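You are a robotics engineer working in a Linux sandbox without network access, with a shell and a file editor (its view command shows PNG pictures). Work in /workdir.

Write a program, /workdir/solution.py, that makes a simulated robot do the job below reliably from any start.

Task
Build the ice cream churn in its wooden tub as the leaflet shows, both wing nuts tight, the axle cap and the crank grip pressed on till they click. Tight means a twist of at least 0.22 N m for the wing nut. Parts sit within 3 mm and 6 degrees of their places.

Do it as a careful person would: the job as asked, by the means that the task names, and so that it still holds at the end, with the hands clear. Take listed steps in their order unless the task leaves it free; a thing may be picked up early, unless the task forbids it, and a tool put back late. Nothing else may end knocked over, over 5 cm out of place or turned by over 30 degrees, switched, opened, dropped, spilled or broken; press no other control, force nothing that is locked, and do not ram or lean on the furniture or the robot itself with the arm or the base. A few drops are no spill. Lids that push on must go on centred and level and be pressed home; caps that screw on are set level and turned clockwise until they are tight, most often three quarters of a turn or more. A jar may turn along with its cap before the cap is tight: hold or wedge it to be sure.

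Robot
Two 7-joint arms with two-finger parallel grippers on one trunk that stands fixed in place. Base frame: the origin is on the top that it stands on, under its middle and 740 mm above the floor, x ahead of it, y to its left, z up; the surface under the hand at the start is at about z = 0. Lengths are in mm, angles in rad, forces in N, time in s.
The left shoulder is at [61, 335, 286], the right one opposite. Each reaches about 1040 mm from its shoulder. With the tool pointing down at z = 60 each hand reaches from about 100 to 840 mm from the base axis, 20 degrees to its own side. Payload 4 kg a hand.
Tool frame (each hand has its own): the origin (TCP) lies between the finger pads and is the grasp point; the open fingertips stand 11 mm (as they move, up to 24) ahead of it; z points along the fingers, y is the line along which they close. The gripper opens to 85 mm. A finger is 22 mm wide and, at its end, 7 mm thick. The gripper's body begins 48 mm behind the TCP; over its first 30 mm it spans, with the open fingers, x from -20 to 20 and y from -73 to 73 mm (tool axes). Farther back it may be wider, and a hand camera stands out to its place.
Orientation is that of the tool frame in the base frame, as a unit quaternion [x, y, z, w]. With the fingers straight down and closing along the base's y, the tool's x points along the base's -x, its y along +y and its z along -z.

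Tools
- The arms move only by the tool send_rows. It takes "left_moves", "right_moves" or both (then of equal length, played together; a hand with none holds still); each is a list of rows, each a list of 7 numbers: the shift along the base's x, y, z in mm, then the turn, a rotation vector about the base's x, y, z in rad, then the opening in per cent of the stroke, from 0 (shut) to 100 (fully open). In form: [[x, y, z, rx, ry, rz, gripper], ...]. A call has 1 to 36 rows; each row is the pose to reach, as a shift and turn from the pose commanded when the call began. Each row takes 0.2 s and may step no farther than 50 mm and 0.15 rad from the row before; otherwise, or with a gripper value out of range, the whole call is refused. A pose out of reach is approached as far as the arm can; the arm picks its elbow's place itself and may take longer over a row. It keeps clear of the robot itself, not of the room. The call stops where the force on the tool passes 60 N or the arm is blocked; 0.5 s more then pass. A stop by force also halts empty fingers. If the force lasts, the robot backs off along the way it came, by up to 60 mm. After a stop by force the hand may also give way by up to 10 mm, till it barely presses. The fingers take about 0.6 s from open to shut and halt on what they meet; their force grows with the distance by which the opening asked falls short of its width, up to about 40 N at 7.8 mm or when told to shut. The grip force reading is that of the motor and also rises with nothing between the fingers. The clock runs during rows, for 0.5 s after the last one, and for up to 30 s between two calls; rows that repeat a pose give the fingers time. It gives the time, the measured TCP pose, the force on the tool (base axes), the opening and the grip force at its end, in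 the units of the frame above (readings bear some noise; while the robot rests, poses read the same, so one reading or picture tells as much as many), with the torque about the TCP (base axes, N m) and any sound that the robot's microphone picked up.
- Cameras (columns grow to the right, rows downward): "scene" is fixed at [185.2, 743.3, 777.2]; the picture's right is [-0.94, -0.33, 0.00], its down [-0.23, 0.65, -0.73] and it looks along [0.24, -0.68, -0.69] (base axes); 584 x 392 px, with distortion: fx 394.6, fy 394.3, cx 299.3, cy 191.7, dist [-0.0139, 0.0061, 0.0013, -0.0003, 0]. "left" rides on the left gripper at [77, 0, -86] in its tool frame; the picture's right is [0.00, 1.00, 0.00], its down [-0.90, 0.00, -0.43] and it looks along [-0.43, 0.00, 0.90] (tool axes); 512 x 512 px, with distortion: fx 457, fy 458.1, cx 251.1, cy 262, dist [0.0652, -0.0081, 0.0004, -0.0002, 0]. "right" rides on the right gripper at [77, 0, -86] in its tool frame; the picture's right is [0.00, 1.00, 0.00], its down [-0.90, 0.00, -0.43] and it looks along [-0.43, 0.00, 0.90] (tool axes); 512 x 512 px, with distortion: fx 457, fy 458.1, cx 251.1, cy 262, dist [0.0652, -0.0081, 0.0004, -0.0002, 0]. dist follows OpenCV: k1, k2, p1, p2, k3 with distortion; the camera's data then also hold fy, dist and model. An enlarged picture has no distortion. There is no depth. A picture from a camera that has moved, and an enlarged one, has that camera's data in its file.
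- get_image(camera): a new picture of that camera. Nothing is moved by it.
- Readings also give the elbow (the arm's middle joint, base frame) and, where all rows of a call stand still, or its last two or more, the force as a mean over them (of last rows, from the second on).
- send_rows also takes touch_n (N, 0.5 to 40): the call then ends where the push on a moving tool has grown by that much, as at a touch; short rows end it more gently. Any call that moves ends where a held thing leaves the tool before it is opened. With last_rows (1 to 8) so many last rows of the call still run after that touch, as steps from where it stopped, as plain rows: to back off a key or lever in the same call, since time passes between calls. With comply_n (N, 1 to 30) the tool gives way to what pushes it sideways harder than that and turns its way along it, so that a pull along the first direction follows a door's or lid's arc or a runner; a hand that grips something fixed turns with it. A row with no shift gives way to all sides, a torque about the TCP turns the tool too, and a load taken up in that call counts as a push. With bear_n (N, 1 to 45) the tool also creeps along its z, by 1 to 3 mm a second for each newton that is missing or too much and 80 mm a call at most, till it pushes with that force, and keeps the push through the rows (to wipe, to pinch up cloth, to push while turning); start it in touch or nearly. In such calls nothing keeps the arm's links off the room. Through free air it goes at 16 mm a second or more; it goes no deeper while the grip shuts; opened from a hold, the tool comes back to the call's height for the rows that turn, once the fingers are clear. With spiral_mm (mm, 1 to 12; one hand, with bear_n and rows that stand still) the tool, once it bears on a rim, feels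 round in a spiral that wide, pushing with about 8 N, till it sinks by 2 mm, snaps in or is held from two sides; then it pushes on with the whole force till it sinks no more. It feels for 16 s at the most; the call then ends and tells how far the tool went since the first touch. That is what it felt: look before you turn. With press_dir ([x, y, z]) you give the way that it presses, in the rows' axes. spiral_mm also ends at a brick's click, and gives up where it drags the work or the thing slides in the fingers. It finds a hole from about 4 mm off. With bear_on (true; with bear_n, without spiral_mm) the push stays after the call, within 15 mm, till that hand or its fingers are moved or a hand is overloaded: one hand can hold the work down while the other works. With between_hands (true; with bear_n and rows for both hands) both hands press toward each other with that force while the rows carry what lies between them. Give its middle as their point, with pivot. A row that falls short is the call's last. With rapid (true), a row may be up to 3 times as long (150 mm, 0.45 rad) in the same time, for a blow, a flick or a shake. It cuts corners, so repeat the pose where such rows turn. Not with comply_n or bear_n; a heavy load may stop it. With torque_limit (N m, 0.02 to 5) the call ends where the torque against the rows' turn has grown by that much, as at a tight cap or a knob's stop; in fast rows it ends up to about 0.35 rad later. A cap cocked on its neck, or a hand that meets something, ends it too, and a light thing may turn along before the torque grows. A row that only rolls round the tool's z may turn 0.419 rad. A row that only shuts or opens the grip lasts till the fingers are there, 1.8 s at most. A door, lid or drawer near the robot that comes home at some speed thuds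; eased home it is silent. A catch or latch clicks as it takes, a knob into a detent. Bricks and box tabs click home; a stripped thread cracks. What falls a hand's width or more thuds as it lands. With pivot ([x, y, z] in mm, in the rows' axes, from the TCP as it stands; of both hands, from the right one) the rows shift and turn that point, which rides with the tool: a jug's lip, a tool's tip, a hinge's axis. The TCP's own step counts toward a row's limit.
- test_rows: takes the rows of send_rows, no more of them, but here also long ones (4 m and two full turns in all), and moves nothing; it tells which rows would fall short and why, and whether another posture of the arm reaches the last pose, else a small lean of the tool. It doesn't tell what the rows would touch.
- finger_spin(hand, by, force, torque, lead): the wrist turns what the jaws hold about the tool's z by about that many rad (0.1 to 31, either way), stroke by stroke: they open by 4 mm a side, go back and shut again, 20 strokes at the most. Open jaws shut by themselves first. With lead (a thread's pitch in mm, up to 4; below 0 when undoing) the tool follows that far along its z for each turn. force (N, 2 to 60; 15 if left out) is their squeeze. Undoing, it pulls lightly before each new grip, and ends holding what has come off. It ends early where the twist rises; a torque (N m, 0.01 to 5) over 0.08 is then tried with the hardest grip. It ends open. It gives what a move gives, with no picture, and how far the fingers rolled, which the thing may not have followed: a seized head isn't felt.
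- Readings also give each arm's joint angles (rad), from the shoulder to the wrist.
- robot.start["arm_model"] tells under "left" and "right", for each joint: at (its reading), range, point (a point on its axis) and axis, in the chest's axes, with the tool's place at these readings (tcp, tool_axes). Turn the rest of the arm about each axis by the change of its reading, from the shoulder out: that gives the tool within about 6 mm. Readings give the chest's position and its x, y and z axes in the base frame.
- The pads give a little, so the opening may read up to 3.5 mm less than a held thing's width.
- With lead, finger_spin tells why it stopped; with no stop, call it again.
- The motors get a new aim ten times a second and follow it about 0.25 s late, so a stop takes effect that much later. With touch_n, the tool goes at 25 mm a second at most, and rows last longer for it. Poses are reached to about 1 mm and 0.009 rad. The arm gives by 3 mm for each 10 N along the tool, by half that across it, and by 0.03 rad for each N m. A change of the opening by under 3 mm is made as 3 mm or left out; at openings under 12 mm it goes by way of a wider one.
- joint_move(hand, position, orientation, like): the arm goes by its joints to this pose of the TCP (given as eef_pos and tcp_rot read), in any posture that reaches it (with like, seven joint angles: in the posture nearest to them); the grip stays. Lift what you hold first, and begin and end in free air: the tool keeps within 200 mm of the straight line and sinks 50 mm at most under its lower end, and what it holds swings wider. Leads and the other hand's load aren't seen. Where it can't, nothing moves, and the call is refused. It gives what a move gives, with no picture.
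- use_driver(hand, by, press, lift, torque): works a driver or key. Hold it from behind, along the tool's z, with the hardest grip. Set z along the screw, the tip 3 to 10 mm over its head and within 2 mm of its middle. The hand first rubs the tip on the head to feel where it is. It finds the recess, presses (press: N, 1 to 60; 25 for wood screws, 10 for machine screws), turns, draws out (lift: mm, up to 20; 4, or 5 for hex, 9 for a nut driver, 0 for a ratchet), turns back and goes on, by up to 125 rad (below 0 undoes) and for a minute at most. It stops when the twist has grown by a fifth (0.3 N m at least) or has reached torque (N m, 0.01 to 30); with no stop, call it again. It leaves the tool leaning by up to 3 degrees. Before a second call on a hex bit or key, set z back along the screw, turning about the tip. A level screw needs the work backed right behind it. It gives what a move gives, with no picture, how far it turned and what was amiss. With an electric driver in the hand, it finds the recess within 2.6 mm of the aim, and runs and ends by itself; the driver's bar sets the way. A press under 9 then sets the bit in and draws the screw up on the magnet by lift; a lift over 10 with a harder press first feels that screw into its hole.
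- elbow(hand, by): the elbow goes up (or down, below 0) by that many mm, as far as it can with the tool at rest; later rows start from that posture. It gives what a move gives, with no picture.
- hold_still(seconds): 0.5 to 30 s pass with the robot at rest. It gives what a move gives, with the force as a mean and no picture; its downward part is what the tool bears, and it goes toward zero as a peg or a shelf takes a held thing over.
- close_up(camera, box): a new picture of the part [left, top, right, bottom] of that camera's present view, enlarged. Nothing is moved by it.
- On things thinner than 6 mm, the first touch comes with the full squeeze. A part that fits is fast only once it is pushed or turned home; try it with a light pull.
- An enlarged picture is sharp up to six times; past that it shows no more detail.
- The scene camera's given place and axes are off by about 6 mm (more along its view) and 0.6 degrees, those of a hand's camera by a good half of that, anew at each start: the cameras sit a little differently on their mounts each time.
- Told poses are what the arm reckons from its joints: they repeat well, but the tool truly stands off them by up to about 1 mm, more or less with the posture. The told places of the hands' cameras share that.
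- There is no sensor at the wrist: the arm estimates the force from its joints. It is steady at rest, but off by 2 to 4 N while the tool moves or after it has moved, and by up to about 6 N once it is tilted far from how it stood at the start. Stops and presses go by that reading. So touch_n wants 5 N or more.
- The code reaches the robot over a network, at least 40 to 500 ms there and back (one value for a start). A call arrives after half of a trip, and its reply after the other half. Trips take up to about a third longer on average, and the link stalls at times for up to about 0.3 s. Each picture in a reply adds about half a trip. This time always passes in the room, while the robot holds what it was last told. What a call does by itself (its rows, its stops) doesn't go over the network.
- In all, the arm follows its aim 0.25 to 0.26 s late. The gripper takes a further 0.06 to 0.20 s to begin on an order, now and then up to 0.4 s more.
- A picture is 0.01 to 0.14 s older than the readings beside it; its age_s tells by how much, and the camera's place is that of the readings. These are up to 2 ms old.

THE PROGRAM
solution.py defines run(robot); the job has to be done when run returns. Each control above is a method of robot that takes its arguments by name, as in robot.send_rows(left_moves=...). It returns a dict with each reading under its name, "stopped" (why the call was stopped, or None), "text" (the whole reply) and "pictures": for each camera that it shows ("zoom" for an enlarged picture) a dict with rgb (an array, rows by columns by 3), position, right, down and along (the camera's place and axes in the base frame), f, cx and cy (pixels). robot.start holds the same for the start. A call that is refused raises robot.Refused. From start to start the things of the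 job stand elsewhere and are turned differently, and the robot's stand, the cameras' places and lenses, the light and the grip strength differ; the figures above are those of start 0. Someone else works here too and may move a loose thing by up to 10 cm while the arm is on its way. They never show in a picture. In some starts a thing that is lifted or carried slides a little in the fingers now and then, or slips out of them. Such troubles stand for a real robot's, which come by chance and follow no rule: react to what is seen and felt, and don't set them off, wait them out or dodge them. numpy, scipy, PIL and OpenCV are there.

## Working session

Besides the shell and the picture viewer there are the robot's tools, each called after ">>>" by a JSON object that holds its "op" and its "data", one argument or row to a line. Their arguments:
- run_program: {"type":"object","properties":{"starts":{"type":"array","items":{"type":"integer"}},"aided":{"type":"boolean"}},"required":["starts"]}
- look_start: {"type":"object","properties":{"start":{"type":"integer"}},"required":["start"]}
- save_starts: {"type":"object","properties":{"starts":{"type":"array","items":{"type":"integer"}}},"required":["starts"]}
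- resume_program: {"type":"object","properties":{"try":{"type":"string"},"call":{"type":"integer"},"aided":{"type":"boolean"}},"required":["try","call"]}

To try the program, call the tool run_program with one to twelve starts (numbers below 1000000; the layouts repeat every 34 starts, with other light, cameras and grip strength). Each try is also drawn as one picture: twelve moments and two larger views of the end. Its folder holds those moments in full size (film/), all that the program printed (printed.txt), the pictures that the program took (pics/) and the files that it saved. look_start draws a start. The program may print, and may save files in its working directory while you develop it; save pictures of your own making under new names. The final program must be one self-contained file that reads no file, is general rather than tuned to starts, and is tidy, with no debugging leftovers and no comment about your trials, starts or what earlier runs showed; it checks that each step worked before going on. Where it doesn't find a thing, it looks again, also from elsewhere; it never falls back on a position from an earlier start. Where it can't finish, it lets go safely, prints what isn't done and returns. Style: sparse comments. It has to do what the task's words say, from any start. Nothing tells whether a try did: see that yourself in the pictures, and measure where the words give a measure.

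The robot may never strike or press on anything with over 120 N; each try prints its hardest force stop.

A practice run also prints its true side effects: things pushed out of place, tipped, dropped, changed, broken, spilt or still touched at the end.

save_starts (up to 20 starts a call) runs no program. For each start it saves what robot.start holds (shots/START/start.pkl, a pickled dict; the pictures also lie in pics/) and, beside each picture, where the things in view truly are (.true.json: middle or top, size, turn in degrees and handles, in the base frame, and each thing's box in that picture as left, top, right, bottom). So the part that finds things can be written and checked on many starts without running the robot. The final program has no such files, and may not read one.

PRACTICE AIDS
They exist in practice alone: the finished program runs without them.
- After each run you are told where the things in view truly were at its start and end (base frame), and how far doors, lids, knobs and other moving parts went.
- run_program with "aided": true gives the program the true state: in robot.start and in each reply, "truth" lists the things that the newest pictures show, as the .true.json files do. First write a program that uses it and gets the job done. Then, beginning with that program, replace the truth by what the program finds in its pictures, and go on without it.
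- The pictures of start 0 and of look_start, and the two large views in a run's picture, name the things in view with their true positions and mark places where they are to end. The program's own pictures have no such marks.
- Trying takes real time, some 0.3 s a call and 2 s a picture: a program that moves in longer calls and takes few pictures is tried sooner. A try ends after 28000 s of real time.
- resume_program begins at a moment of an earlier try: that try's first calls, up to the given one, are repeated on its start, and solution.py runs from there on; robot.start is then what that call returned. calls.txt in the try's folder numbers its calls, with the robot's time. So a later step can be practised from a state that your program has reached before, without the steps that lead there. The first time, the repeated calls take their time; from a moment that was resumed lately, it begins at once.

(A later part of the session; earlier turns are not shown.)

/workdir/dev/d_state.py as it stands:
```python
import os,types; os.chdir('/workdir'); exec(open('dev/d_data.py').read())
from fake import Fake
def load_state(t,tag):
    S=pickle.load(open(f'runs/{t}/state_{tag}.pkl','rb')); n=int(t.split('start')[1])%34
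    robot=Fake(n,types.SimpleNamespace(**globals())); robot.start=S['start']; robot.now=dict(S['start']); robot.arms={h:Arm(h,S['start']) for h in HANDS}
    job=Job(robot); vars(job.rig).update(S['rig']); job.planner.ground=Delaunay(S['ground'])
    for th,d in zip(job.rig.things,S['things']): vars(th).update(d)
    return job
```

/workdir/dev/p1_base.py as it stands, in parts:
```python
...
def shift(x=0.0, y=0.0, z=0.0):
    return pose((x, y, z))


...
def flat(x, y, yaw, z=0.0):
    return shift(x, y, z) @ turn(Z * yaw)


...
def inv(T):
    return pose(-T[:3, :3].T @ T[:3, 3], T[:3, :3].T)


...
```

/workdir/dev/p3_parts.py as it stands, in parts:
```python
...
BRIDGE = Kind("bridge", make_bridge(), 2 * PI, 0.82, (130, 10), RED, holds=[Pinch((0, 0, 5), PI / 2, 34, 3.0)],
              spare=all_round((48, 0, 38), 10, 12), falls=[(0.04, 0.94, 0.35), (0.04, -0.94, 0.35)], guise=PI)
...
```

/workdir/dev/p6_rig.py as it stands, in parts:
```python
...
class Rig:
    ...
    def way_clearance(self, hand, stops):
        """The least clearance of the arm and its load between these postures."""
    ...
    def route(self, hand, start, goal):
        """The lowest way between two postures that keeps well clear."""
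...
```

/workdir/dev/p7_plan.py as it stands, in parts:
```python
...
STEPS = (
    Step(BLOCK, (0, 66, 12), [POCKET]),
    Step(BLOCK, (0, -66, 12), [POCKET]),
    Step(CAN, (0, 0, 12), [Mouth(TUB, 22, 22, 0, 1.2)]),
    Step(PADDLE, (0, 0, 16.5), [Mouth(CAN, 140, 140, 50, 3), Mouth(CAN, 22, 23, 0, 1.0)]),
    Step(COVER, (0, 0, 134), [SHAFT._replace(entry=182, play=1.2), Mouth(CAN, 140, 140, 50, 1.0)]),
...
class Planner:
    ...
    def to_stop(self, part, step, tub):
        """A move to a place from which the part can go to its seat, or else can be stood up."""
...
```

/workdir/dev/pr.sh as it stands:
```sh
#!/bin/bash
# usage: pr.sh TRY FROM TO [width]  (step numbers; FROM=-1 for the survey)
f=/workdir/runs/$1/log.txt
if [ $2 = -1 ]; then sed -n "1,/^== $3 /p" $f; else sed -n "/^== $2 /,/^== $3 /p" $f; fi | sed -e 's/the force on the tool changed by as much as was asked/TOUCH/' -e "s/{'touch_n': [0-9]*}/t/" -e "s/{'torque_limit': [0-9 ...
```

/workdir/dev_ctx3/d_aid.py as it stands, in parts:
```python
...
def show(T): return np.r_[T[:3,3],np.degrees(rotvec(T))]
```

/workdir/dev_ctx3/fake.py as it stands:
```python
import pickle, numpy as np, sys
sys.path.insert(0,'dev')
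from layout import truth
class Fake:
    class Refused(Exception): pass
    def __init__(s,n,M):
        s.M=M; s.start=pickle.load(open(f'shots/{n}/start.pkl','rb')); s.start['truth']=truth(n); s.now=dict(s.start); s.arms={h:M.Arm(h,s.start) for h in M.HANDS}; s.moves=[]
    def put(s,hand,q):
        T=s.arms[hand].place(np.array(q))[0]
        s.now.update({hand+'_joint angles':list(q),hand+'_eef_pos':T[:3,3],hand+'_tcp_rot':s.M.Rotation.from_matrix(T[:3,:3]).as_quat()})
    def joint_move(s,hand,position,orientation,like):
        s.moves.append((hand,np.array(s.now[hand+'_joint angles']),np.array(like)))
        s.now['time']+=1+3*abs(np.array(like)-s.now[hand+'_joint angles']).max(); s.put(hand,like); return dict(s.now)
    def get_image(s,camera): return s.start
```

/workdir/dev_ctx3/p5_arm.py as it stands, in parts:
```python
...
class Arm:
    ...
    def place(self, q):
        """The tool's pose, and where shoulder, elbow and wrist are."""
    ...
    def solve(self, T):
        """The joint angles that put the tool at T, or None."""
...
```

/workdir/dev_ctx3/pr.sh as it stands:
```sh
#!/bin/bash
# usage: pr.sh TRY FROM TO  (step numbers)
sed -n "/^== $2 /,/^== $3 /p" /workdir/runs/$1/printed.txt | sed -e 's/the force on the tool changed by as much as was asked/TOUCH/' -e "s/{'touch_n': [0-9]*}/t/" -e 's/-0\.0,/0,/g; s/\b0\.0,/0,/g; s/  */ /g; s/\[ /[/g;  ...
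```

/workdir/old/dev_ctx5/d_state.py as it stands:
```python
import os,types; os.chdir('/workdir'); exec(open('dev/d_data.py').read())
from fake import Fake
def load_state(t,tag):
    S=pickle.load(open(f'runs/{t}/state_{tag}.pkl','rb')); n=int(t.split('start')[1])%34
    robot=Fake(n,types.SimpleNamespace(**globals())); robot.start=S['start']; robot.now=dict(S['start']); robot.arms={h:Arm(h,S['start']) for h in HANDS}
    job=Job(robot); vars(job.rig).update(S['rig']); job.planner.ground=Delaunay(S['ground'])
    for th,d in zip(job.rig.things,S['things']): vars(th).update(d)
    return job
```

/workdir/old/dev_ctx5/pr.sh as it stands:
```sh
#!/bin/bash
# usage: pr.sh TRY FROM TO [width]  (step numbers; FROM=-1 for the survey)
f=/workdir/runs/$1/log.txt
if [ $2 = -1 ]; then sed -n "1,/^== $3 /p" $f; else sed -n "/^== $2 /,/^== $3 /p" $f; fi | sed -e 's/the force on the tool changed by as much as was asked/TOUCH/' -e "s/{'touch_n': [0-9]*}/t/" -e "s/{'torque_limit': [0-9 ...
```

>>> {"op": "run_program", "data": {
  "starts": [0,5,12,17],
  "aided": true
}}

```text
start 0: the program ran to its end; ended at 1038 s after 619 calls; force stops 0; side effects: none; picture: runs/023_start0/film.png
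truly, at the start (base frame, mm): freezer block middle [344.0, 179.0, 66.0], turned -44.0 degrees; freezer block middle [521.0, 70.0, 66.0], turned 139.0 degrees; cream can middle [574.0, 232.0, 64.0], turned 108.0 degrees; churn paddle middle [353.0, -324.0, 86.0], turned 41.0 degrees; clear churn cover middle [497.0, 381.0, 11.0], turned -126.0 degrees; churn bridge middle [397.0, -189.0, 26.0], turned -164.0 degrees; brass bush middle [310.0, 238.0, 9.0], turned 68.0 degrees; small gear middle [160.0, 89.0, 5.0], turned -150.0 degrees; large gear middle [124.0, -125.0, 11.0], turned 83.0 degrees; crank arm middle [670.0, -255.0, 15.0], turned -89.0 degrees; wing nut middle [412.0, 230.0, 9.0], turned -136.0 degrees; wing nut middle [551.0, -16.0, 9.0], turned 139.0 degrees; axle cap middle [165.0, -213.0, 8.0], turned -150.0 degrees; wooden crank grip middle [259.0, -310.0, 12.0], turned -33.0 degrees; churn tub middle [345.0, 0.0, 90.0], turned -90.0 degrees; leaflet middle [749.0, 36.0, 133.0], turned -90.0 degrees
truly, at the end (base frame, mm): freezer block middle [412.0, 0.0, 78.0], turned -90.0 degrees; freezer block middle [280.0, 0.0, 78.0], turned 90.0 degrees; cream can middle [347.0, 0.0, 76.0], turned 106.0 degrees; churn paddle middle [347.0, 0.0, 102.0], turned 89.0 degrees; clear churn cover middle [347.0, -1.0, 145.0], turned 128.0 degrees; churn bridge middle [346.0, -1.0, 185.0], turned -90.0 degrees; small gear middle [348.0, 0.0, 183.0], turned 178.0 degrees; large gear middle [347.0, -49.0, 189.0], turned 90.0 degrees; crank arm middle [347.0, -76.0, 207.0], turned -90.0 degrees; wing nut middle [345.0, -112.0, 179.0], turned -156.0 degrees; wing nut middle [345.0, 112.0, 179.0], turned -143.0 degrees; axle cap middle [346.0, -49.0, 209.0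], turned -104.0 degrees; wooden crank grip middle [255.0, -316.0, 12.0], turned -111.0 degrees
Trouble: [158s] the cream can is not where it was.
Trouble: [973s] the crank grip needs another grasp.
Trouble: [978s] there is no clear way.
Trouble: [983s] there is no clear way.
Trouble: [988s] there is no clear way.
Trouble: [993s] there is no clear way.
Trouble: [998s] there is no clear way.
Trouble: [1002s] there is no clear way.
Trouble: [1007s] there is no clear way.
Trouble: [1011s] there is no clear way.
Trouble: [1016s] there is no clear way.
Trouble: [1020s] there is no clear way.
Trouble: [1025s] there is no clear way.
Trouble: [1025s] the crank grip could not be built in.
gave up at crank grip

start 5: the program ran to its end; ended at 1504 s after 915 calls; force stops 0; side effects: none; picture: runs/023_start5/film.png
truly, at the start (base frame, mm): freezer block middle [764.0, -225.0, 66.0], turned -178.0 degrees; freezer block middle [564.0, -219.0, 66.0], turned -25.0 degrees; cream can middle [792.0, -67.0, 64.0], turned 174.0 degrees; churn paddle middle [354.0, -15.0, 86.0], turned -175.0 degrees; clear churn cover middle [950.0, 63.0, 11.0], turned -130.0 degrees; churn bridge middle [242.0, -236.0, 26.0], turned -175.0 degrees; brass bush middle [681.0, -167.0, 9.0], turned -169.0 degrees; small gear middle [741.0, 44.0, 5.0], turned 50.0 degrees; large gear middle [237.0, 52.0, 11.0], turned -147.0 degrees; crank arm middle [240.0, 248.0, 15.0], turned 117.0 degrees; wing nut middle [693.0, -227.0, 9.0], turned 88.0 degrees; wing nut middle [227.0, -135.0, 9.0], turned -104.0 degrees; axle cap middle [353.0, 66.0, 8.0], turned -121.0 degrees; wooden crank grip middle [133.0, -12.0, 12.0], turned -100.0 degrees; churn tub middle [550.0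, 5.0, 90.0], turned -180.0 degrees; leaflet middle [578.0, -384.0, 133.0], turned 179.0 degrees
truly, at the end (base frame, mm): freezer block middle [551.0, 71.0, 78.0], turned 0.0 degrees; cream can middle [551.0, 6.0, 76.0], turned -127.0 degrees; clear churn cover middle [552.0, 6.0, 145.0], turned -38.0 degrees; churn bridge middle [551.0, 6.0, 185.0], turned -180.0 degrees; crank arm middle [283.0, -83.0, 15.0], turned -134.0 degrees; wing nut middle [438.0, 6.0, 179.0], turned 34.0 degrees; axle cap middle [201.0, -463.0, 11.0], turned -21.0 degrees; wooden crank grip middle [221.0, 3.0, 20.0], turned 169.0 degrees
Trouble: [1117s] the crank grip did not click.
Trouble: [1125s] the crank grip is not in its seat.
Trouble: [1180s] the crank grip is not where it was.
Trouble: [1245s] the crank grip is not in its seat.
Trouble: [1384s] the crank grip is not in its seat.
Trouble: [1493s] the crank grip could not be built in.
gave up at crank grip

start 12: the program ran to its end; ended at 1479 s after 1044 calls; force stops 0; side effects: none; picture: runs/023_start12/film.png
truly, at the start (base frame, mm): freezer block middle [182.0, 298.0, 66.0], turned -102.0 degrees; freezer block middle [447.0, 187.0, 66.0], turned 108.0 degrees; cream can middle [27.0, 161.0, 64.0], turned -3.0 degrees; churn paddle middle [361.0, -289.0, 86.0], turned -88.0 degrees; clear churn cover middle [285.0, 524.0, 11.0], turned 71.0 degrees; churn bridge middle [260.0, -185.0, 26.0], turned -3.0 degrees; brass bush middle [349.0, 306.0, 9.0], turned 123.0 degrees; small gear middle [481.0, 442.0, 5.0], turned 74.0 degrees; large gear middle [170.0, -337.0, 11.0], turned 12.0 degrees; crank arm middle [463.0, 65.0, 15.0], turned -69.0 degrees; wing nut middle [381.0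, 215.0, 9.0], turned 162.0 degrees; wing nut middle [93.0, -38.0, 9.0], turned 56.0 degrees; axle cap middle [435.0, -16.0, 8.0], turned 159.0 degrees; wooden crank grip middle [125.0, -104.0, 12.0], turned 1.0 degrees; leaflet middle [628.0, 76.0, 133.0], turned -90.0 degrees; churn tub middle [245.0, 100.0, 90.0], turned -90.0 degrees
truly, at the end (base frame, mm): freezer block middle [180.0, 100.0, 78.0], turned -90.0 degrees; freezer block middle [312.0, 100.0, 78.0], turned 90.0 degrees; cream can middle [83.0, 151.0, 77.0], turned -3.0 degrees; churn paddle middle [361.0, -289.0, 86.0], turned -88.0 degrees; clear churn cover middle [285.0, 524.0, 11.0], turned 71.0 degrees; churn bridge middle [260.0, -185.0, 26.0], turned -3.0 degrees; brass bush middle [349.0, 306.0, 9.0], turned 123.0 degrees; small gear middle [481.0, 442.0, 5.0], turned 74.0 degrees; large gear middle [170.0, -337.0, 11.0], turned 12.0 degrees; crank arm middle [463.0, 65.0, 15.0], turned -69.0 degrees; wing nut middle [381.0, 215.0, 9.0], turned 162.0 degrees; wing nut middle [93.0, -38.0, 9.0], turned 56.0 degrees; axle cap middle [435.0, -16.0, 8.0], turned 159.0 degrees; wooden crank grip middle [125.0, -104.0, 12.0], turned 1.0 degrees
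Trouble: [173s] the cream can left the fingers.
Trouble: [283s] not found: cream can.
Trouble: [395s] the cream can is not where it was.
Trouble: [502s] not found: cream can.
Trouble: [621s] not found: cream can.
Trouble: [740s] not found: cream can.
Trouble: [860s] not found: cream can.
Trouble: [981s] not found: cream can.
Trouble: [1102s] not found: cream can.
Trouble: [1224s] not found: cream can.
Trouble: [1346s] not found: cream can.
Trouble: [1469s] not found: cream can.
Trouble: [1469s] the cream can could not be built in.
gave up at cream can

start 17: the program ran to its end; ended at 444 s after 280 calls; force stops 0; side effects: none; picture: runs/023_start17/film.png
truly, at the start (base frame, mm): freezer block middle [317.0, 245.0, 66.0], turned -97.0 degrees; freezer block middle [178.0, 84.0, 66.0], turned 131.0 degrees; cream can middle [530.0, -337.0, 64.0], turned 167.0 degrees; churn paddle middle [671.0, 160.0, 86.0], turned 89.0 degrees; clear churn cover middle [481.0, 129.0, 11.0], turned -121.0 degrees; churn bridge middle [916.0, 66.0, 26.0], turned 28.0 degrees; brass bush middle [273.0, -62.0, 9.0], turned -83.0 degrees; small gear middle [547.0, -211.0, 5.0], turned 55.0 degrees; large gear middle [985.0, -88.0, 11.0], turned 39.0 degrees; crank arm middle [872.0, -75.0, 15.0], turned -88.0 degrees; wing nut middle [650.0, 77.0, 9.0], turned 27.0 degrees; wing nut middle [723.0, -212.0, 9.0], turned -121.0 degrees; axle cap middle [668.0, -224.0, 8.0], turned -52.0 degrees; wooden crank grip middle [744.0, -339.0, 12.0], turned -116.0 degrees; churn tub middle [600.0, -55.0, 90.0], turned 0.0 degrees; leaflet middle [619.0, 334.0, 133.0], turned -1.0 degrees
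truly, at the end (base frame, mm): freezer block middle [577.0, 1.0, 78.0], turned -180.0 degrees; freezer block middle [577.0, -131.0, 78.0], turned 0.0 degrees; cream can middle [577.0, -64.0, 76.0], turned 153.0 degrees; churn paddle middle [577.0, -63.0, 102.0], turned 1.0 degrees; clear churn cover middle [576.0, -64.0, 145.0], turned -120.0 degrees; churn bridge middle [894.0, 87.0, 26.0], turned 35.0 degrees; brass bush middle [273.0, -62.0, 9.0], turned -83.0 degrees; small gear middle [547.0, -211.0, 5.0], turned 55.0 degrees; large gear middle [985.0, -88.0, 11.0], turned 39.0 degrees; crank arm middle [872.0, -75.0, 15.0], turned -88.0 degrees; wing nut middle [650.0, 77.0, 9.0], turned 27.0 degrees; wing nut middle [723.0, -212.0, 9.0], turned -121.0 degrees; axle cap middle [668.0, -224.0, 8.0], turned -52.0 degrees; wooden crank grip middle [744.0, -339.0, 12.0], turned -116.0 degrees
Trouble: [216s] the cream can is not where it was.
Trouble: [361s] the bridge is not where it was.
Trouble: [396s] the arm stopped: stopped (left hand): the arm was blocked; the commanded pose is now the measured one.
Trouble: [401s] joint_move was refused: it found no way there; nothing moved.
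Trouble: [403s] joint_move was refused: it found no way there; nothing moved.
Trouble: [404s] joint_move was refused: it found no way there; nothing moved.
Trouble: [406s] joint_move was refused: it found no way there; nothing moved.
Trouble: [409s] joint_move was refused: it found no way there; nothing moved.
Trouble: [411s] joint_move was refused: it found no way there; nothing moved.
Trouble: [413s] joint_move was refused: it found no way there; nothing moved.
Trouble: [415s] joint_move was refused: it found no way there; nothing moved.
Trouble: [417s] joint_move was refused: it found no way there; nothing moved.
Trouble: [419s] joint_move was refused: it found no way there; nothing moved.
Trouble: [419s] the bridge could not be built in.
gave up at bridge
Trouble: [421s] joint_move was refused: it found no way there; nothing moved.
```

```bash
cd /workdir; bash dev/pr.sh 023_start0 2 3 190 | head -20; echo ....; bash dev/pr.sh 023_start0 13 20 190 | head -16; grep calibrate runs/023*/log.txt | grep -v swing | cut -c1-220
```

```text
== 2 cream can
 plan cream can left cost=0.2 w=4 tilt=0/0 from [575 232 0 0 0 -60.] to [345 0 12 0 0 -60.] cpu=21
153 #97 approach l [0,0,0,0.0] tcp=[279.1 -0.1 193.7] F=[2.0,-0.3,-1.2] w=20.0 
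 [46] locate_approach creamcan d=[0.1 0.6 0 0 0 0] sc=0.59>0.65/188 at [574.7 232.2 0 0 0 -60] true-est=[-0.7 -0.2 0] yaw=108.0 tilt=0
 rel=1.12
158 #100 approach l [39.0,23.1,-68.1,-0.0] tcp=[596.9 193.7 170.4] F=[0.2,-1.1,1.5] w=20.0 
 [47] approach creamcan d=[-0.1 0.1 0.2 0 0 0.3] sc=0.00>0.00/217 at [574.6 232.3 0.2 0 0 -59.7] true-est=[-41.6 33.7 -0.2] yaw=106.0 tilt=0
!! TROUBLE Missed the cream can is not where it was ['advance','pick','pick','approach']
159 #102 back_off l [0,0,0,0.0] tcp=[596.9 193.8 170.1] F=[0.4,-1.1,1.4] w=28.1 
161 #103 back_off l [0,0.1,23.8,0.0] tcp=[596.7 193.9 194.6] F=[1.1,-0.3,-1.6] w=28.1 
163 #104 lift_clear l [-0.1,0.1,30.1,0.0] t tcp=[596.4 193.7 224.4] F=[0.7,1.3,-1.0] w=28.1 
 scan left [543 238 269.] True 1
 cand cream can 0.80 [534 265 0.] true-est=[-0.7 0.6 0] yaw=106.0 tilt=0
 cand cream can 0.24 [454 247 46.] true-est=[16.8 3.9 18.1] yaw=106.0 tilt=0
 cand cream can 0.18 [500 36 46.] true-est=[48.1 167.8 18.1] yaw=106.0 tilt=0
 [48] locate_confirm creamcan d=[-0.1 -0.1 0 0 0 0] sc=0.63>0.62/166 at [533.6 265.3 0 0 0 0] true-est=[-0.6 0.7 0] yaw=106.0 tilt=0
 rel=1.00
 [49] locate_confirm creamcan d=[-3.1 6.9 0 0 0 -12.8] sc=0.20>0.19/134 at [450.8 254.3 45.9 -0.3 90 0.3] true-est=[18.2 11.2 18.1] yaw=106.0 tilt=0
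 rel=0.17
 scanned 1.1 s; missing []
....
== 13 crank grip
 plan crank grip left cost=6.5 w=27 tilt=51/34 from [276 -320 10 -83 -32 58.] to [545 36 0 0 0 180.] cpu=42
 [170] locate_approach crankgrip d=[-3.7 -5.1 0 0 0 3.4] sc=0.05>0.72/137 at [272.5 -325.1 10.5 -82.5 -34.9 60.9] true-est=[-0.1 -0.6 -0.5] yaw=-111.0 tilt=85
 rel=1.02
!! TROUBLE Trouble the crank grip needs another grasp ['advance','pick','pick','approach']
975 #570 back_off l [0,0,0,0.0] tcp=[172.6 -239.6 86.6] F=[0.4,3.1,-2.3] w=43.6 
976 #571 back_off l [-13.7,12.6,15.2,0.0] tcp=[158.7 -226.6 101.7] F=[1.0,1.3,-2.0] w=43.6 
977 #572 lift_clear l [-0.2,-0.1,0.2,0.0] t tcp=[159.1 -226.7 102.5] F=[0.5,1.6,-2.8] w=43.6 
 plan crank grip left cost=7.0 w=27 tilt=40/46 from [272 -325 10 37 -87 -83.] to [545 36 0 0 0 -30.] cpu=43
978 #573 approach l [0,0,0,0.0] tcp=[159.1 -226.7 102.5] F=[0.5,1.6,-2.8] w=43.6 
!! TROUBLE Trouble there is no clear way ['approach','travel','go','route']
980 #574 back_off l [0,0,0,0.0] tcp=[159.1 -226.7 102.5] F=[0.6,1.6,-2.8] w=51.6 
980 #575 back_off l [-13.5,12.8,15.4,0.0] tcp=[157 -224.7 104.7] F=[0.5,1.6,-3.2] w=51.6 
981 #576 lift_clear l [1.2,-1.2,-1.2,0.0] t tcp=[157.2 -225.5 103.3] F=[0,2.3,-2.4] w=51.6 
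 plan crank grip left cost=11.0 w=27 tilt=40/46 from [272 -325 10 37 -87 -83.] to [545 36 0 0 0 -30.] cpu=43
983 #577 approach l [0,0,0,0.0] tcp=[158.2 -225.6 103.4] F=[-1.1,2.1,-3.0] w=43.6 
runs/023_start0/log.txt:   calibrate 3 [ 1.79  0.92 -1.89 -0.05 -0.2  -0.16] [345.14  -0.19  -0.     0.    -0.   -89.95] true-est=[-0.1  0.2 -0.1] yaw=-90.0 tilt=0
runs/023_start0/log.txt:   calibrate 3 [ 1.67 -1.3  -5.81  0.21  0.2  -0.05] [345.49  -0.55  -0.     0.    -0.   -90.17] true-est=[-0.5  0.5 -0.1] yaw=-90.0 tilt=0
runs/023_start12/log.txt:   calibrate 3 [-1.17  1.65 10.35  0.02  0.36  0.28] [245.49  99.81   0.     0.    -0.   -89.89] true-est=[-0.5  0.2 -0.1] yaw=-90.0 tilt=0
runs/023_start12/log.txt:   calibrate 3 [-1.65 -4.06 -3.03 -0.4   0.09 -0.05] [245.2   99.6    0.     0.     0.   -89.98] true-est=[-0.2  0.4 -0.1] yaw=-90.0 tilt=0
runs/023_start17/log.txt:   calibrate 3 [-2.63  2.12 -2.64 -0.23 -0.07 -0.24] [601.56 -55.88   0.     0.    -0.    -0.  ] true-est=[-1.6  0.9 -0.1] yaw=0.0 tilt=0
runs/023_start17/log.txt:   calibrate 3 [ 0.15  0.72 -1.64 -0.25 -0.14 -0.16] [575.55 -63.81   0.     0.     0.     0.42] true-est=[ 0.4 -0.2 -0.1] yaw=0.0 tilt=0
runs/023_start5/log.txt:   calibrate 3 [ 3.52  2.64 -5.67  0.1   0.29  0.1 ] [ 550.46    4.9    -0.      0.     -0.   -179.96] true-est=[-0.5  0.1 -0.1] yaw=-180.0 tilt=0
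runs/023_start5/log.txt:   calibrate 3 [ 0.39 -2.25  4.57 -0.24  0.14 -0.25] [ 550.42    5.26    0.      0.     -0.   -179.96] true-est=[-0.4 -0.3 -0.1] yaw=-180.0 tilt=0
```

```bash
cd /workdir; bash dev/pr.sh 023_start5 13 20 170 | sed -n '/plan crank grip.*200 /,$p' | head -64
```

```text
 plan crank grip right cost=1.1 w=27 tilt=0/0 from [222 3 0 0 0 90.] to [440 6 200 0 0 30.] cpu=45
 [185] locate_approach crankgrip d=[-3.4 3.2 0 0 0 0] sc=0.08>0.54/44 at [218.2 5.9 0 0 0 90] true-est=[0.8 0.1 0] yaw=134.0 tilt=0
 rel=0.78
1074 #645 approach r [-48.0,3.3,-68.0,0.0] tcp=[218.7 5.9 85.2] F=[0.2,-0.7,0.8] w=43.5 
 [186] approach crankgrip d=[0.3 0.3 0.2 0 0 0.8] sc=0.54>0.70/117 at [218.5 6.2 0.2 0 0 90.8] true-est=[0.5 -0.2 -0.2] yaw=134.0 tilt=0
1076 #647 approach r [-0.1,0.2,-41.5,0.0] t tcp=[218.3 6.5 44.4] F=[-0.1,0.3,1.8] w=43.5 
1078 #648 pick r [0,0,0,0.0] tcp=[218.5 6.7 44.9] F=[-0.7,-0.9,0.9] w=26.7 
1079 #649 lift_clear r [0.1,0.2,30.2,0.0] t part=[219.3 6.7 30.8] F=[0.3,-0.5,-0.2] w=26.7 
 [187] measure_hold crankgrip d=[0 0.1 -0.1 0.1 -0.2 0] sc=0.74>0.76/134 at [219.4 6.7 30.9 -0.1 -0.6 90.8] true-est=[-0.2 -0.6 0.1] yaw=134.0 tilt=0
1083 #651 swing_to r J part=[219.7 6.3 261.9] F=[0.5,0.5,-1.1] w=26.7 
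1085 #652 swing_to r J part=[468.4 -43.7 261.1] F=[-0.1,0.3,0.8] w=26.7 
1086 #653 swing_to r J part=[468.2 -44 244.1] F=[-0.6,-0.2,1.3] w=26.7 
 [188] measure_hold crankgrip d=[0 0 -0.1 0 0.2 0] sc=0.70>0.71/134 at [468.2 -43.8 244.1 0.2 0.1 30] true-est=[-0.3 -0.1 -0.1] yaw=73.0 tilt=1
 [189] aim bridge d=[0.7 0.3 0 0 0 0.2] sc=0.73>0.84/96 at [551.2 5.9 160 0 0 -179.8] true-est=[-0.2 0.1 -0.5] yaw=-180.0 tilt=0
 [190] pinpoint crank d=[-2.1 1.4 0 0 0 0] sc=0.06>0.69/16 at [501.4 6.9 192 0 0 -178.1] true-est=[0.6 -1 -1] yaw=-179.0 tilt=2
1088 #657 aim r [-28.8,48.9,0.1,0.0] part=[439.8 4.8 243.7] F=[0,-1.4,1.6] w=26.7 
 [191] measure_hold crankgrip d=[0 0 0 0 0.1 0] sc=0.70>0.70/134 at [439.7 5 243.7 0 -0.1 30] true-est=[0.3 0 -0.7] yaw=73.0 tilt=0
1090 #659 enter r [-0.1,0,-17.8,0.0] t part=[439.5 4.9 226.1] F=[-0.1,-1.1,0.7] w=26.7 
1091 #660 enter r [0.1,0,-8.6,0.0] t part=[439.6 4.9 217.2] F=[0.1,-1.6,2.4] w=26.7 
1093 #661 settle r [0.1,0,-18.8,-0.0] t part=[439.9 4.9 199.6] F=[-0.4,-1.8,4.7] w=26.7 
1094 #662 back_off r [0,0,0,0.0] tcp=[439.6 4.8 242.6] F=[-0.5,-1.0,3.0] w=34.3 
1096 #663 back_off r [0.3,-0.2,23.9,0.0] tcp=[439.2 4.6 267.1] F=[-1.1,0,-0.2] w=34.3 
 [192] measure crankgrip d=[0.3 -0.1 0.2 0 -1.7 0.2] sc=0.39>0.66/133 at [440.2 4.8 199.8 -0.4 -1.8 30.2] true-est=[0.4 0.2 0.2] yaw=74.0 tilt=2
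1097 #665 press r [0.9,-0.1,11.6,0.0] tcp=[440.8 4.8 279.2] F=[1.1,0.4,-0.4] w=34.3 
1098 #666 press r [0,0,0,0.0] tcp=[440.7 4.9 278.7] F=[0.4,-0.6,0.5] w=0.0 
1100 #667 press r [-0.3,-0.2,-17.0,-0.0] t tcp=[441 4.1 263.4] F=[-0.8,-0.7,4.2] w=0.0 
1101 #668 press r [0,0,-2.0,0.0] tcp=[440.6 4.7 263.3] F=[-0.1,-0.9,6.7] w=0.0 
1102 #669 press r [0,0,-2.0,0.0] tcp=[440.9 4.3 262.9] F=[-0.9,-0.2,9.0] w=0.0 
1103 #670 press r [0,0,-2.0,0.0] tcp=[440.6 4.4 255.6] F=[0,-0.9,0.3] w=0.0 pop
1104 #671 press r [0,0,-2.0,0.0] tcp=[440.7 4.1 253.8] F=[0.6,-1.0,0.9] w=0.0 
1105 #672 press r [0,0,-2.0,0.0] tcp=[440.3 4.5 252.8] F=[0.8,-1.1,3.7] w=0.0 
1106 #673 press r [0,0,-2.0,0.0] tcp=[441 4.5 250.5] F=[0.3,-0.6,3.5] w=0.0 thud
1107 #674 press r [0,0,-2.0,0.0] tcp=[441.3 4.7 250.3] F=[0.9,-0.6,6.0] w=0.0 thud
1108 #675 press r [0,0,-2.0,0.0] tcp=[441.3 4.3 250] F=[1.6,-1.1,7.9] w=0.0 
1109 #676 press r [0,0,-2.0,0.0] tcp=[441.8 4.4 249.4] F=[0.7,-1.8,10.2] w=0.0 
1110 #677 press r [0,0,-2.0,0.0] tcp=[440.5 4.5 241.3] F=[-0.4,-0.7,-0.4] w=0.0 thud
1111 #678 press r [0,0,-2.0,0.0] tcp=[440.4 4.5 239.7] F=[-0.9,-0.5,0.1] w=0.0 
1112 #679 press r [0,0,-2.0,0.0] tcp=[440.2 4.6 237.1] F=[-0.3,-0.8,0.6] w=0.0 
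1113 #680 press r [0,0,-2.0,0.0] tcp=[440.6 4.8 234.8] F=[0.5,-0.9,1.2] w=0.0 
1114 #681 press r [0,0,-2.0,0.0] tcp=[440.7 4.9 233.5] F=[0.5,-0.8,1.5] w=0.0 
1115 #682 press r [0,0,-2.0,0.0] tcp=[440.7 4.5 231.5] F=[0.5,-0.3,1.0] w=0.0 
1117 #683 press r [0,0,42.0,0.0] tcp=[440.2 4.4 273.1] F=[-0.4,0,-0.3] w=0.0 
!! TROUBLE Trouble the crank grip did not click ['build','press']
1118 #684 back_off r [0,0,0,0.0] tcp=[440 4.4 273.4] F=[-0.2,0.1,0.0] w=8.1 
1119 #685 back_off r [-0.1,-0.2,24.0,0.0] tcp=[440.1 4.1 298.1] F=[-1.3,0.2,-0.6] w=8.1 
1121 #686 lift_clear r [-0.1,-0.1,30.4,0.0] t tcp=[440.3 3.8 328.4] F=[0.4,-0.2,0.4] w=8.1 
1122 #687 hover r [0,0,0,0.0] tcp=[440.2 3.7 328.2] F=[0.4,-0.2,0.5] w=42.9 
 [193] measure crankgrip d=[0.1 1.2 -0.3 -0.2 0 0] sc=-0.04>-0.01/129 at [440.3 6 199.7 0 0.4 180] true-est=[-29.3 -77.1 -207.7] yaw=-33.0 tilt=85
!! TROUBLE Lost the crank grip is not in its seat ['build','inspect']
1126 #690 back_off r [0,0,0,0.0] tcp=[440.3 5.1 274.2] F=[-0.7,0.1,1.9] w=50.8 
1127 #691 back_off r [0.1,0.1,24.1,0.0] tcp=[440.1 5 298.4] F=[0.6,0.1,-0.6] w=50.8 
1129 #692 lift_clear r [-0.1,0,30.2,0.0] t tcp=[440 4.9 328.8] F=[-0.1,-1.0,0.3] w=50.8 
 scan right [414 -16 273.] True 1
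 cand crank grip 0.31 [407 -74 -0.] true-est=[4 3.2 -8] yaw=-33.0 tilt=85
 cand crank grip 0.82 [422 -55 10.] true-est=[-0.4 0.2 -0.5] yaw=-33.0 tilt=85
 [194] locate_confirm crankgrip d=[0 -0.6 0 0 0 -0.5] sc=0.61>0.71/144 at [422.3 -55.1 10.5 87.8 46.9 -97.1] true-est=[-0.3 0.7 -0.5] yaw=-33.0 tilt=85
 rel=0.90
 [195] locate_confirm crankgrip d=[-0.1 -0.5 0 0 0 0] sc=0.20>0.23/64 at [406.8 -74.7 0 0 0 0] true-est=[4.2 3.7 -8] yaw=-33.0 tilt=85
 rel=0.16
 scanned 0.5 s; missing []
 plan crank grip left cost=5.8 w=27 tilt=38/46 from [422 -55 10 -31 -102 113.] to [222 3 0 0 0 -45.] cpu=47
 [196] locate_approach crankgrip d=[-0.6 0.4 0 0 0 0.3] sc=0.48>0.78/138 at [421.8 -54.7 10.5 -30.7 -102.1 113] true-est=[0.2 0.3 -0.5] yaw=-33.0 tilt=85
 rel=1.12
1148 #702 approach l [43.1,64.3,-25.1,0.0] tcp=[386.9 -107 60.3] F=[1.1,1.5,-1.3] w=43.2 
```

```bash
cd /workdir; bash dev/pr.sh 023_start17 5 6 200 | head -34; grep -n "bridge" runs/023_start17/calls.txt | head -2; sed -n '243,252p' runs/023_start17/calls.txt | cut -c1-330
```

```text
== 5 bridge
 plan bridge left cost=5.6 w=10 tilt=46/46 from [918 66 0 0 0 28.] to [329 80 0 0 0 90.] cpu=34
347 #228 approach l [0,0,0,0.0] tcp=[575.8 -64.2 220.5] F=[-0.8,0,0.7] w=26.0 
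 [99] locate_approach bridge d=[4.2 -1 0 0 0 0.2] sc=0.22>0.78/222 at [922.5 65.2 0 0 0 28] true-est=[-6.5 0.8 0.5] yaw=28.0 tilt=0
 rel=0.63
361 #233 approach l [21.5,0.9,-79.7,0.0] tcp=[926.4 85.1 75.2] F=[-2.0,0.3,1.2] w=26.0 
 [100] approach bridge d=[-0.2 0.5 -0.1 0 0 -0.4] sc=0.11>0.16/290 at [922.3 65.7 -0.1 0 0 27.7] true-est=[-6.3 0.3 0.6] yaw=28.0 tilt=0
!! TROUBLE Missed the bridge is not where it was ['advance','pick','pick','approach']
363 #235 back_off l [0,0,0,0.0] tcp=[925.9 84.9 75.1] F=[-2.7,0.5,0.9] w=33.9 
364 #236 back_off l [-17.0,-1.5,16.4,0.0] tcp=[908.8 82.6 91.9] F=[-2.4,1.3,0.3] w=33.9 
366 #237 lift_clear l [0.1,-0.2,29.9,0.0] t tcp=[908.5 83.1 122.2] F=[-2.9,1.4,0.0] w=33.9 
 scan left [859 71 264.] True 1
 cand bridge 0.90 [918 67 0.] true-est=[-2.1 -0.6 0.5] yaw=28.0 tilt=0
 cand bridge 0.38 [880 72 24.] true-est=[24.1 15.3 10.8] yaw=28.0 tilt=0
 cand bridge 0.38 [893 67 24.] true-est=[35.3 -21.8 10.8] yaw=28.0 tilt=0
 [101] locate_confirm bridge d=[0.3 0.2 0 0 0 0] sc=0.92>0.93/344 at [918.4 66.8 0 0 0 27.8] true-est=[-2.4 -0.8 0.5] yaw=28.0 tilt=0
 rel=1.08
 [102] locate_confirm bridge d=[3.7 1.5 0 0 0 0.3] sc=0.44>0.44/270 at [884.2 73.2 24.1 -30.6 131.4 -90.3] true-est=[20.4 13.7 10.8] yaw=28.0 tilt=0
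 rel=0.20
 [103] locate_confirm bridge d=[-0.6 -0.1 0 0 0 0.3] sc=0.35>0.36/320 at [892.4 67.3 24.1 39.3 -130 -91.4] true-est=[36 -21.7 10.8] yaw=28.0 tilt=0
 rel=0.13
 scanned 3.0 s; missing []
 plan bridge left cost=5.8 w=10 tilt=46/46 from [918 67 0 0 0 28.] to [329 80 0 0 0 -90.] cpu=38
379 #243 approach l [0,0,0,0.0] tcp=[858.9 70.6 263.9] F=[-1.0,-0.1,-0.2] w=26.0 
 [104] locate_approach bridge d=[-0.7 -0.3 0 0 0 0] sc=0.80>0.85/288 at [917.8 66.5 0 0 0 27.8] true-est=[-1.8 -0.5 0.5] yaw=28.0 tilt=0
 rel=0.83
388 #246 approach l [12.8,-11.6,-79.8,-0.0] tcp=[930.5 113.1 76.6] F=[-3.0,1.8,1.3] w=26.0 
 [105] approach bridge d=[-1.2 0.9 1.2 0 0 -0.2] sc=0.65>0.85/92 at [916.6 67.3 1.2 0 0 27.7] true-est=[-0.6 -1.3 -0.7] yaw=28.0 tilt=0
391 #248 approach l [21.8,-18.0,-29.5,-0.0] t tcp=[951.7 95.4 46.4] F=[-2.5,0.5,0.0] w=26.0 
392 #249 pick l [0,0,0,0.0] tcp=[951.7 95.7 46.5] F=[-1.6,-0.1,-0.2] w=10.1 
394 #250 lift_clear l [-0.1,-0.1,29.9,0.0] t part=[916.8 67.5 30] F=[-1.2,0.6,-2.6] w=10.1 
 [106] measure_hold bridge d=[-0.6 -0.2 -1.6 0.1 0.3 0.2] sc=0.12>0.85/268 at [915.8 68.1 31.7 0.3 0 27.5] true-est=[0.2 -1 -3.2] yaw=28.0 tilt=0
396 #252 swing_to l J part=[847 81.1 40.5] F=[2.4,-2.2,-4.3] w=10.1 the arm was blocked 
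!! TROUBLE Trouble the arm stopped: stopped (left hand): the arm was blocked; the commanded pose is now the measured one ['travel','go','swing_to','check_move']
243 378.7 s send_rows
244 385.8 s joint_move
245 386.0 s close_up
246 388.0 s send_rows
247 388.2 s close_up
248 390.7 s send_rows
249 391.8 s send_rows
250 393.7 s send_rows
251 393.8 s close_up
252 396.4 s joint_move
```

```bash
cd /workdir; bash dev/pr.sh 023_start12 2 3 170 | head -30; grep -h "measure crank \|snap" runs/023_start[05]/log.txt | cut -c1-150
```

```text
== 2 cream can
 plan cream can right cost=0.1 w=4 tilt=0/0 from [27 160 0 0 0 -45.] to [245 100 12 0 0 -90.] cpu=24
161 #116 approach r [0,0,0,0.0] tcp=[183.8 100.1 192.4] F=[0.9,-2.6,-1.0] w=20.0 
 [55] locate_approach creamcan d=[0.5 0.2 0 0 0 0] sc=0.73>0.85/201 at [27.8 160.5 0 0 0 -45] true-est=[-0.8 0.5 0] yaw=-3.0 tilt=0
 rel=1.47
165 #119 approach r [32.7,32.1,-68.3,-0.0] tcp=[59.6 129.1 170.6] F=[0.4,-2.0,1.1] w=20.0 
 [56] approach creamcan d=[0.1 0 0.6 0 0 -0.2] sc=0.76>0.76/231 at [27.9 160.5 0.6 0 0 -45.2] true-est=[-0.9 0.5 -0.6] yaw=-3.0 tilt=0
167 #121 approach r [-0.4,-0.2,-41.9,-0.0] t tcp=[59.4 128.6 128.5] F=[1.4,-3.8,-0.7] w=20.0 
168 #122 pick r [0,0,0,0.0] tcp=[59.5 128.8 128.5] F=[1.0,-3.0,0.0] w=3.5 
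170 #123 lift_clear r [0.1,0,30.0,0.0] t part=[28.6 159.7 30.2] F=[-0.1,-1.4,-3.8] w=3.5 
 [57] measure_hold creamcan d=[0 0.2 -0.3 -0.2 -0.3 0] sc=0.61>0.76/166 at [29 159.2 30.4 -0.3 -0.2 -45.6] true-est=[0.2 0.5 -0.4] yaw=-3.0 tilt=0
173 #125 swing_to r J part=[27.8 170.9 126.8] F=[1.8,-3.0,1.3] w=0.0 the held thing left the tool 
!! TROUBLE Lost the cream can left the fingers ['go','swing_to','call','call']
175 #126 back_off r [0,0,0,0.0] tcp=[58.9 137.1 249.7] F=[1.7,-2.3,0.1] w=8.1 
176 #127 back_off r [-0.3,1.1,22.8,0.0] tcp=[58.8 137.6 272.5] F=[0.5,-3.2,-0.8] w=8.1 
178 #128 lift_clear r [-0.2,1.2,28.8,0.0] t tcp=[58.2 139.6 301.6] F=[0.9,-2.2,-0.2] w=8.1 
 scan right [31 135 266.] True 1
 cand cream can 0.18 [129 203 0.] true-est=[-45.9 -52.2 13] yaw=-3.0 tilt=43
 cand cream can 0.21 [-7 182 46.] true-est=[30.9 -8.1 31.1] yaw=-3.0 tilt=43
 [58] locate_confirm creamcan d=[-0.4 -0.3 0 0 0 0.3] sc=0.22>0.21/131 at [-7.9 182.1 45.9 16.5 88.9 -16.5] true-est=[31.1 -8.1 31.1] yaw=-3.0 tilt=43
 rel=0.15
 scanned 1.0 s; missing ['cream can']
 scan right [61 171 266.] True 1
 cand cream can 0.22 [58 172 -0.] true-est=[24.5 -21.1 13] yaw=-3.0 tilt=43
 cand cream can 0.31 [237 290 46.] true-est=[-97.1 -169 31.1] yaw=-3.0 tilt=43
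 [59] locate_confirm creamcan d=[0.8 1.1 0 0 0 -0.2] sc=0.80>0.79/97 at [237.5 291.2 45.9 -111.6 27.8 111.6] true-est=[-98 -170.2 31.1] yaw=-3.0 tilt=43
 rel=0.26
 [60] locate_confirm creamcan d=[0.7 -5.2 0 0 0 0] sc=0.09>0.11/134 at [59.2 167 0 0 0 0] true-est=[23.8 -16 13] yaw=-3.0 tilt=43
 rel=0.04
 scanned 0.8 s; missing ['cream can']
   [161] measure crank d=[ 0.3 -1.5 -0.5  2.5 -0.7 -0.9] sc=0.42>0.70/265 at [346.9 -50.6 191.6   2.4   1.3 -90.9] true-est=[-0.3  1.2  0.6] yaw=-90.0
953 #562 press l [0.0, 0.0, -2.0, 0.0]  tcp=[346.6 -48.8 240.5] F=[-1.8, 3.5, 16.0] w=0.0  snap
   [167] measure crank d=[-1.5  0.2 -0.3  0.5 -2.   1.6] sc=0.52>0.72/252 at [ 501.5    5.5  191.9    3.5    0.5 -178.1] true-est=[ 1.  -0.5 -0.8] yaw
1019 #623 press r [0.0, 0.0, -2.0, 0.0]  tcp=[502.1   5.6 240.5] F=[-4.8, -5.2, 27.1] w=0.0  snap
```

View /workdir/runs/023_start17/film.png

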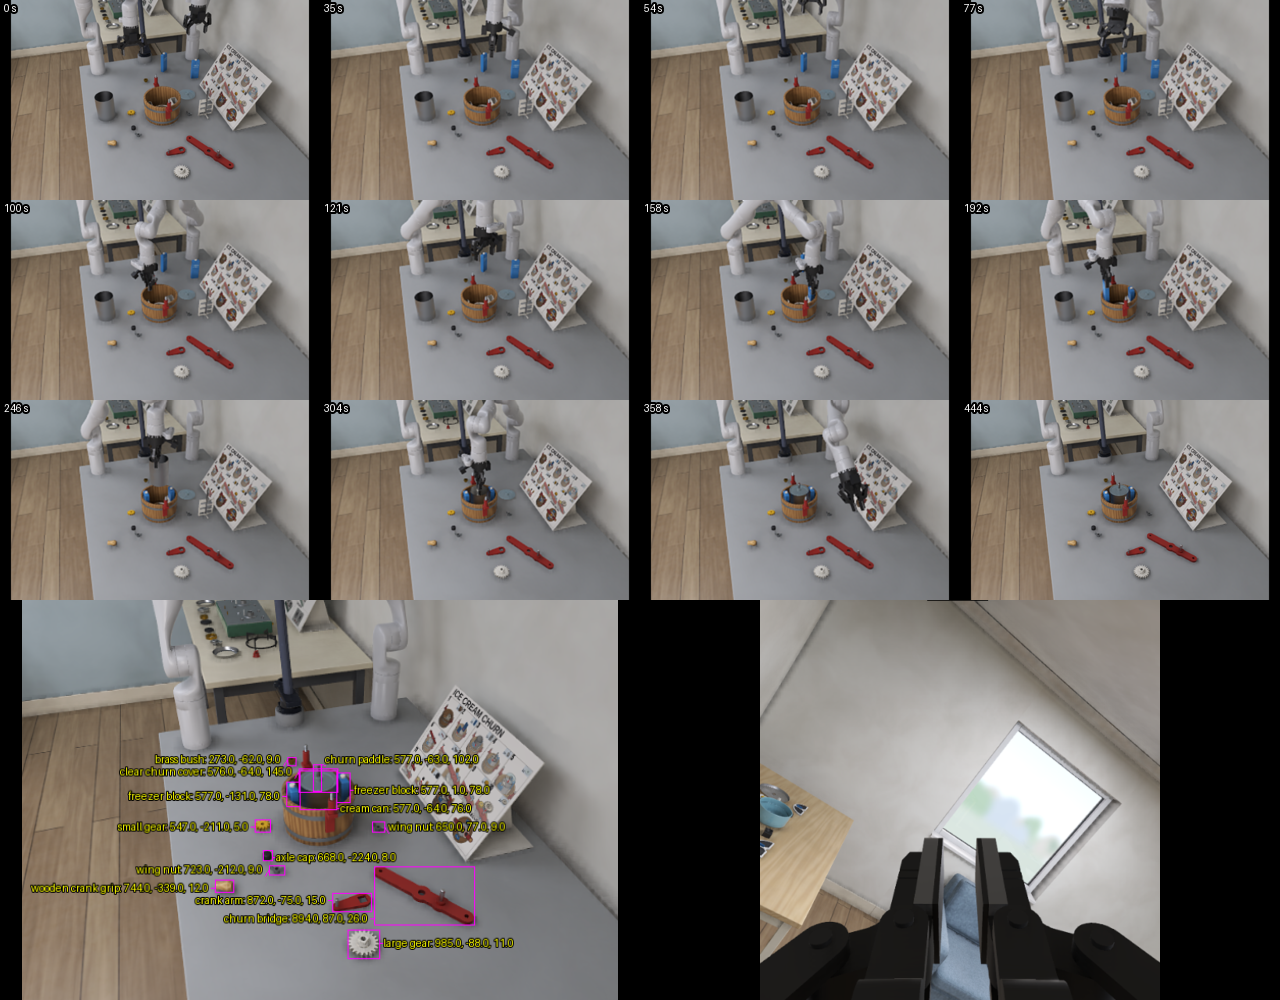

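```bash
cd /workdir; cat > solution.py <<'E'
def run(robot):
    s=robot.start; print({k:s[k] for k in ('left_joint angles','left_elbow','left_eef_pos','left_tcp_rot','stopped')})
    robot.get_image(camera='scene'); robot.get_image(camera='left')
E
cat > /tmp/a.py <<'E'
exec(open('/workdir/dev/d_state.py').read())
job=load_state('023_start17',5); rig=job.rig; step=STEPS[5]
part=[p for p in job.scout.parts if p.kind is BRIDGE][0]; part.T=flat(916.6,67.3,np.radians(27.7)); rig.hand='left'
print(show(job.scout.leaflet.T),show(job.tub.T))
plan=job.planner.to_stop(part,step,job.tub.T); print(plan.hand,plan.cost,show(plan.goals[0]))
arm=rig.arms['left']; rig.held=part; rig.hold=inv(plan.grasp); rig.opening['left']=0; rig.now['left_grip_width']=10
q=arm.solve(shift(z=30)@plan.start@plan.grasp); g=arm.solve(shift(z=30)@plan.goals[0]@plan.grasp)
for p in rig.route('left',q,g): print(p,arm.place(p)[0][:3,3],arm.place(p)[1][1:],rig.way_clearance('left',[p]))
E
python3 /tmp/a.py
```

```text
[623.06 325.72   0.    -0.     0.    -0.83] [577.25 -64.94   0.     0.     0.     0.41]
left 5.524777555406737 [328.99  79.53   0.     0.     0.    90.  ]
[0.37 1.37 0.   0.44 0.55 0.66 2.36] [949.98  88.87  76.61] [array([446.97, 185.46, 368.16]), array([728.99,  68.93, 292.38])] 26.733023676683242
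[0.37 1.11 0.   0.29 0.39 1.03 2.6 ] [921.04  96.73 306.41] [array([413.85, 196.51, 471.24]), array([700.09,  76.83, 522.22])] 60.0
[1.16 0.43 0.   1.63 0.55 1.69 0.7 ] [325.49 119.48 306.36] [array([135.3 , 171.84, 668.67]), array([240.75, -85.58, 522.14])] 60.0
[1.16 0.82 0.   1.84 0.6  1.17 0.37] [325.47 119.35  76.72] [array([188.92,  49.03, 571.73]), array([240.73, -85.77, 292.45])] 26.861359396256447
```

>>> {"op": "resume_program", "data": {
  "try": "023_start17",
  "call": 252
}}

```text
start 17: the program ran to its end; ended at 397 s after 2 calls; force stops 0; side effects: ic bridge is still touched; picture: runs/024_start17/film.png
truly, at the start (base frame, mm): freezer block middle [317.0, 245.0, 66.0], turned -97.0 degrees; freezer block middle [178.0, 84.0, 66.0], turned 131.0 degrees; cream can middle [530.0, -337.0, 64.0], turned 167.0 degrees; churn paddle middle [671.0, 160.0, 86.0], turned 89.0 degrees; clear churn cover middle [481.0, 129.0, 11.0], turned -121.0 degrees; churn bridge middle [916.0, 66.0, 26.0], turned 28.0 degrees; brass bush middle [273.0, -62.0, 9.0], turned -83.0 degrees; small gear middle [547.0, -211.0, 5.0], turned 55.0 degrees; large gear middle [985.0, -88.0, 11.0], turned 39.0 degrees; crank arm middle [872.0, -75.0, 15.0], turned -88.0 degrees; wing nut middle [650.0, 77.0, 9.0], turned 27.0 degrees; wing nut middle [723.0, -212.0, 9.0], turned -121.0 degrees; axle cap middle [668.0, -224.0, 8.0], turned -52.0 degrees; wooden crank grip middle [744.0, -339.0, 12.0], turned -116.0 degrees; churn tub middle [600.0, -55.0, 90.0], turned 0.0 degrees; leaflet middle [619.0, 334.0, 133.0], turned -1.0 degrees
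truly, at the end (base frame, mm): freezer block middle [577.0, 1.0, 78.0], turned -180.0 degrees; freezer block middle [577.0, -131.0, 78.0], turned 0.0 degrees; cream can middle [577.0, -64.0, 76.0], turned 153.0 degrees; churn paddle middle [577.0, -63.0, 102.0], turned 1.0 degrees; clear churn cover middle [576.0, -64.0, 145.0], turned -120.0 degrees; churn bridge middle [867.0, 76.0, 102.0], turned 31.0 degrees; brass bush middle [273.0, -62.0, 9.0], turned -83.0 degrees; small gear middle [547.0, -211.0, 5.0], turned 55.0 degrees; large gear middle [985.0, -88.0, 11.0], turned 39.0 degrees; crank arm middle [872.0, -75.0, 15.0], turned -88.0 degrees; wing nut middle [650.0, 77.0, 9.0], turned 27.0 degrees; wing nut middle [723.0, -212.0, 9.0], turned -121.0 degrees; axle cap middle [668.0, -224.0, 8.0], turned -52.0 degrees; wooden crank grip middle [744.0, -339.0, 12.0], turned -116.0 degrees; leaflet middle [619.0, 334.0, 133.0], turned -1.0 degrees; churn tub middle [576.0, -64.0, 90.0], turned 0.0 degrees
{'left_joint angles': [0.127, 1.326, 0.052, 0.435, -0.562, 0.955, -2.389], 'left_elbow': [466.1, 282.9, 386.9], 'left_eef_pos': [892.1, 107.5, 77.3], 'left_tcp_rot': [0.303, 0.901, -0.155, 0.267], 'stopped': 'stopped (left hand): the arm was blocked; the commanded pose is now the measured one'}
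```

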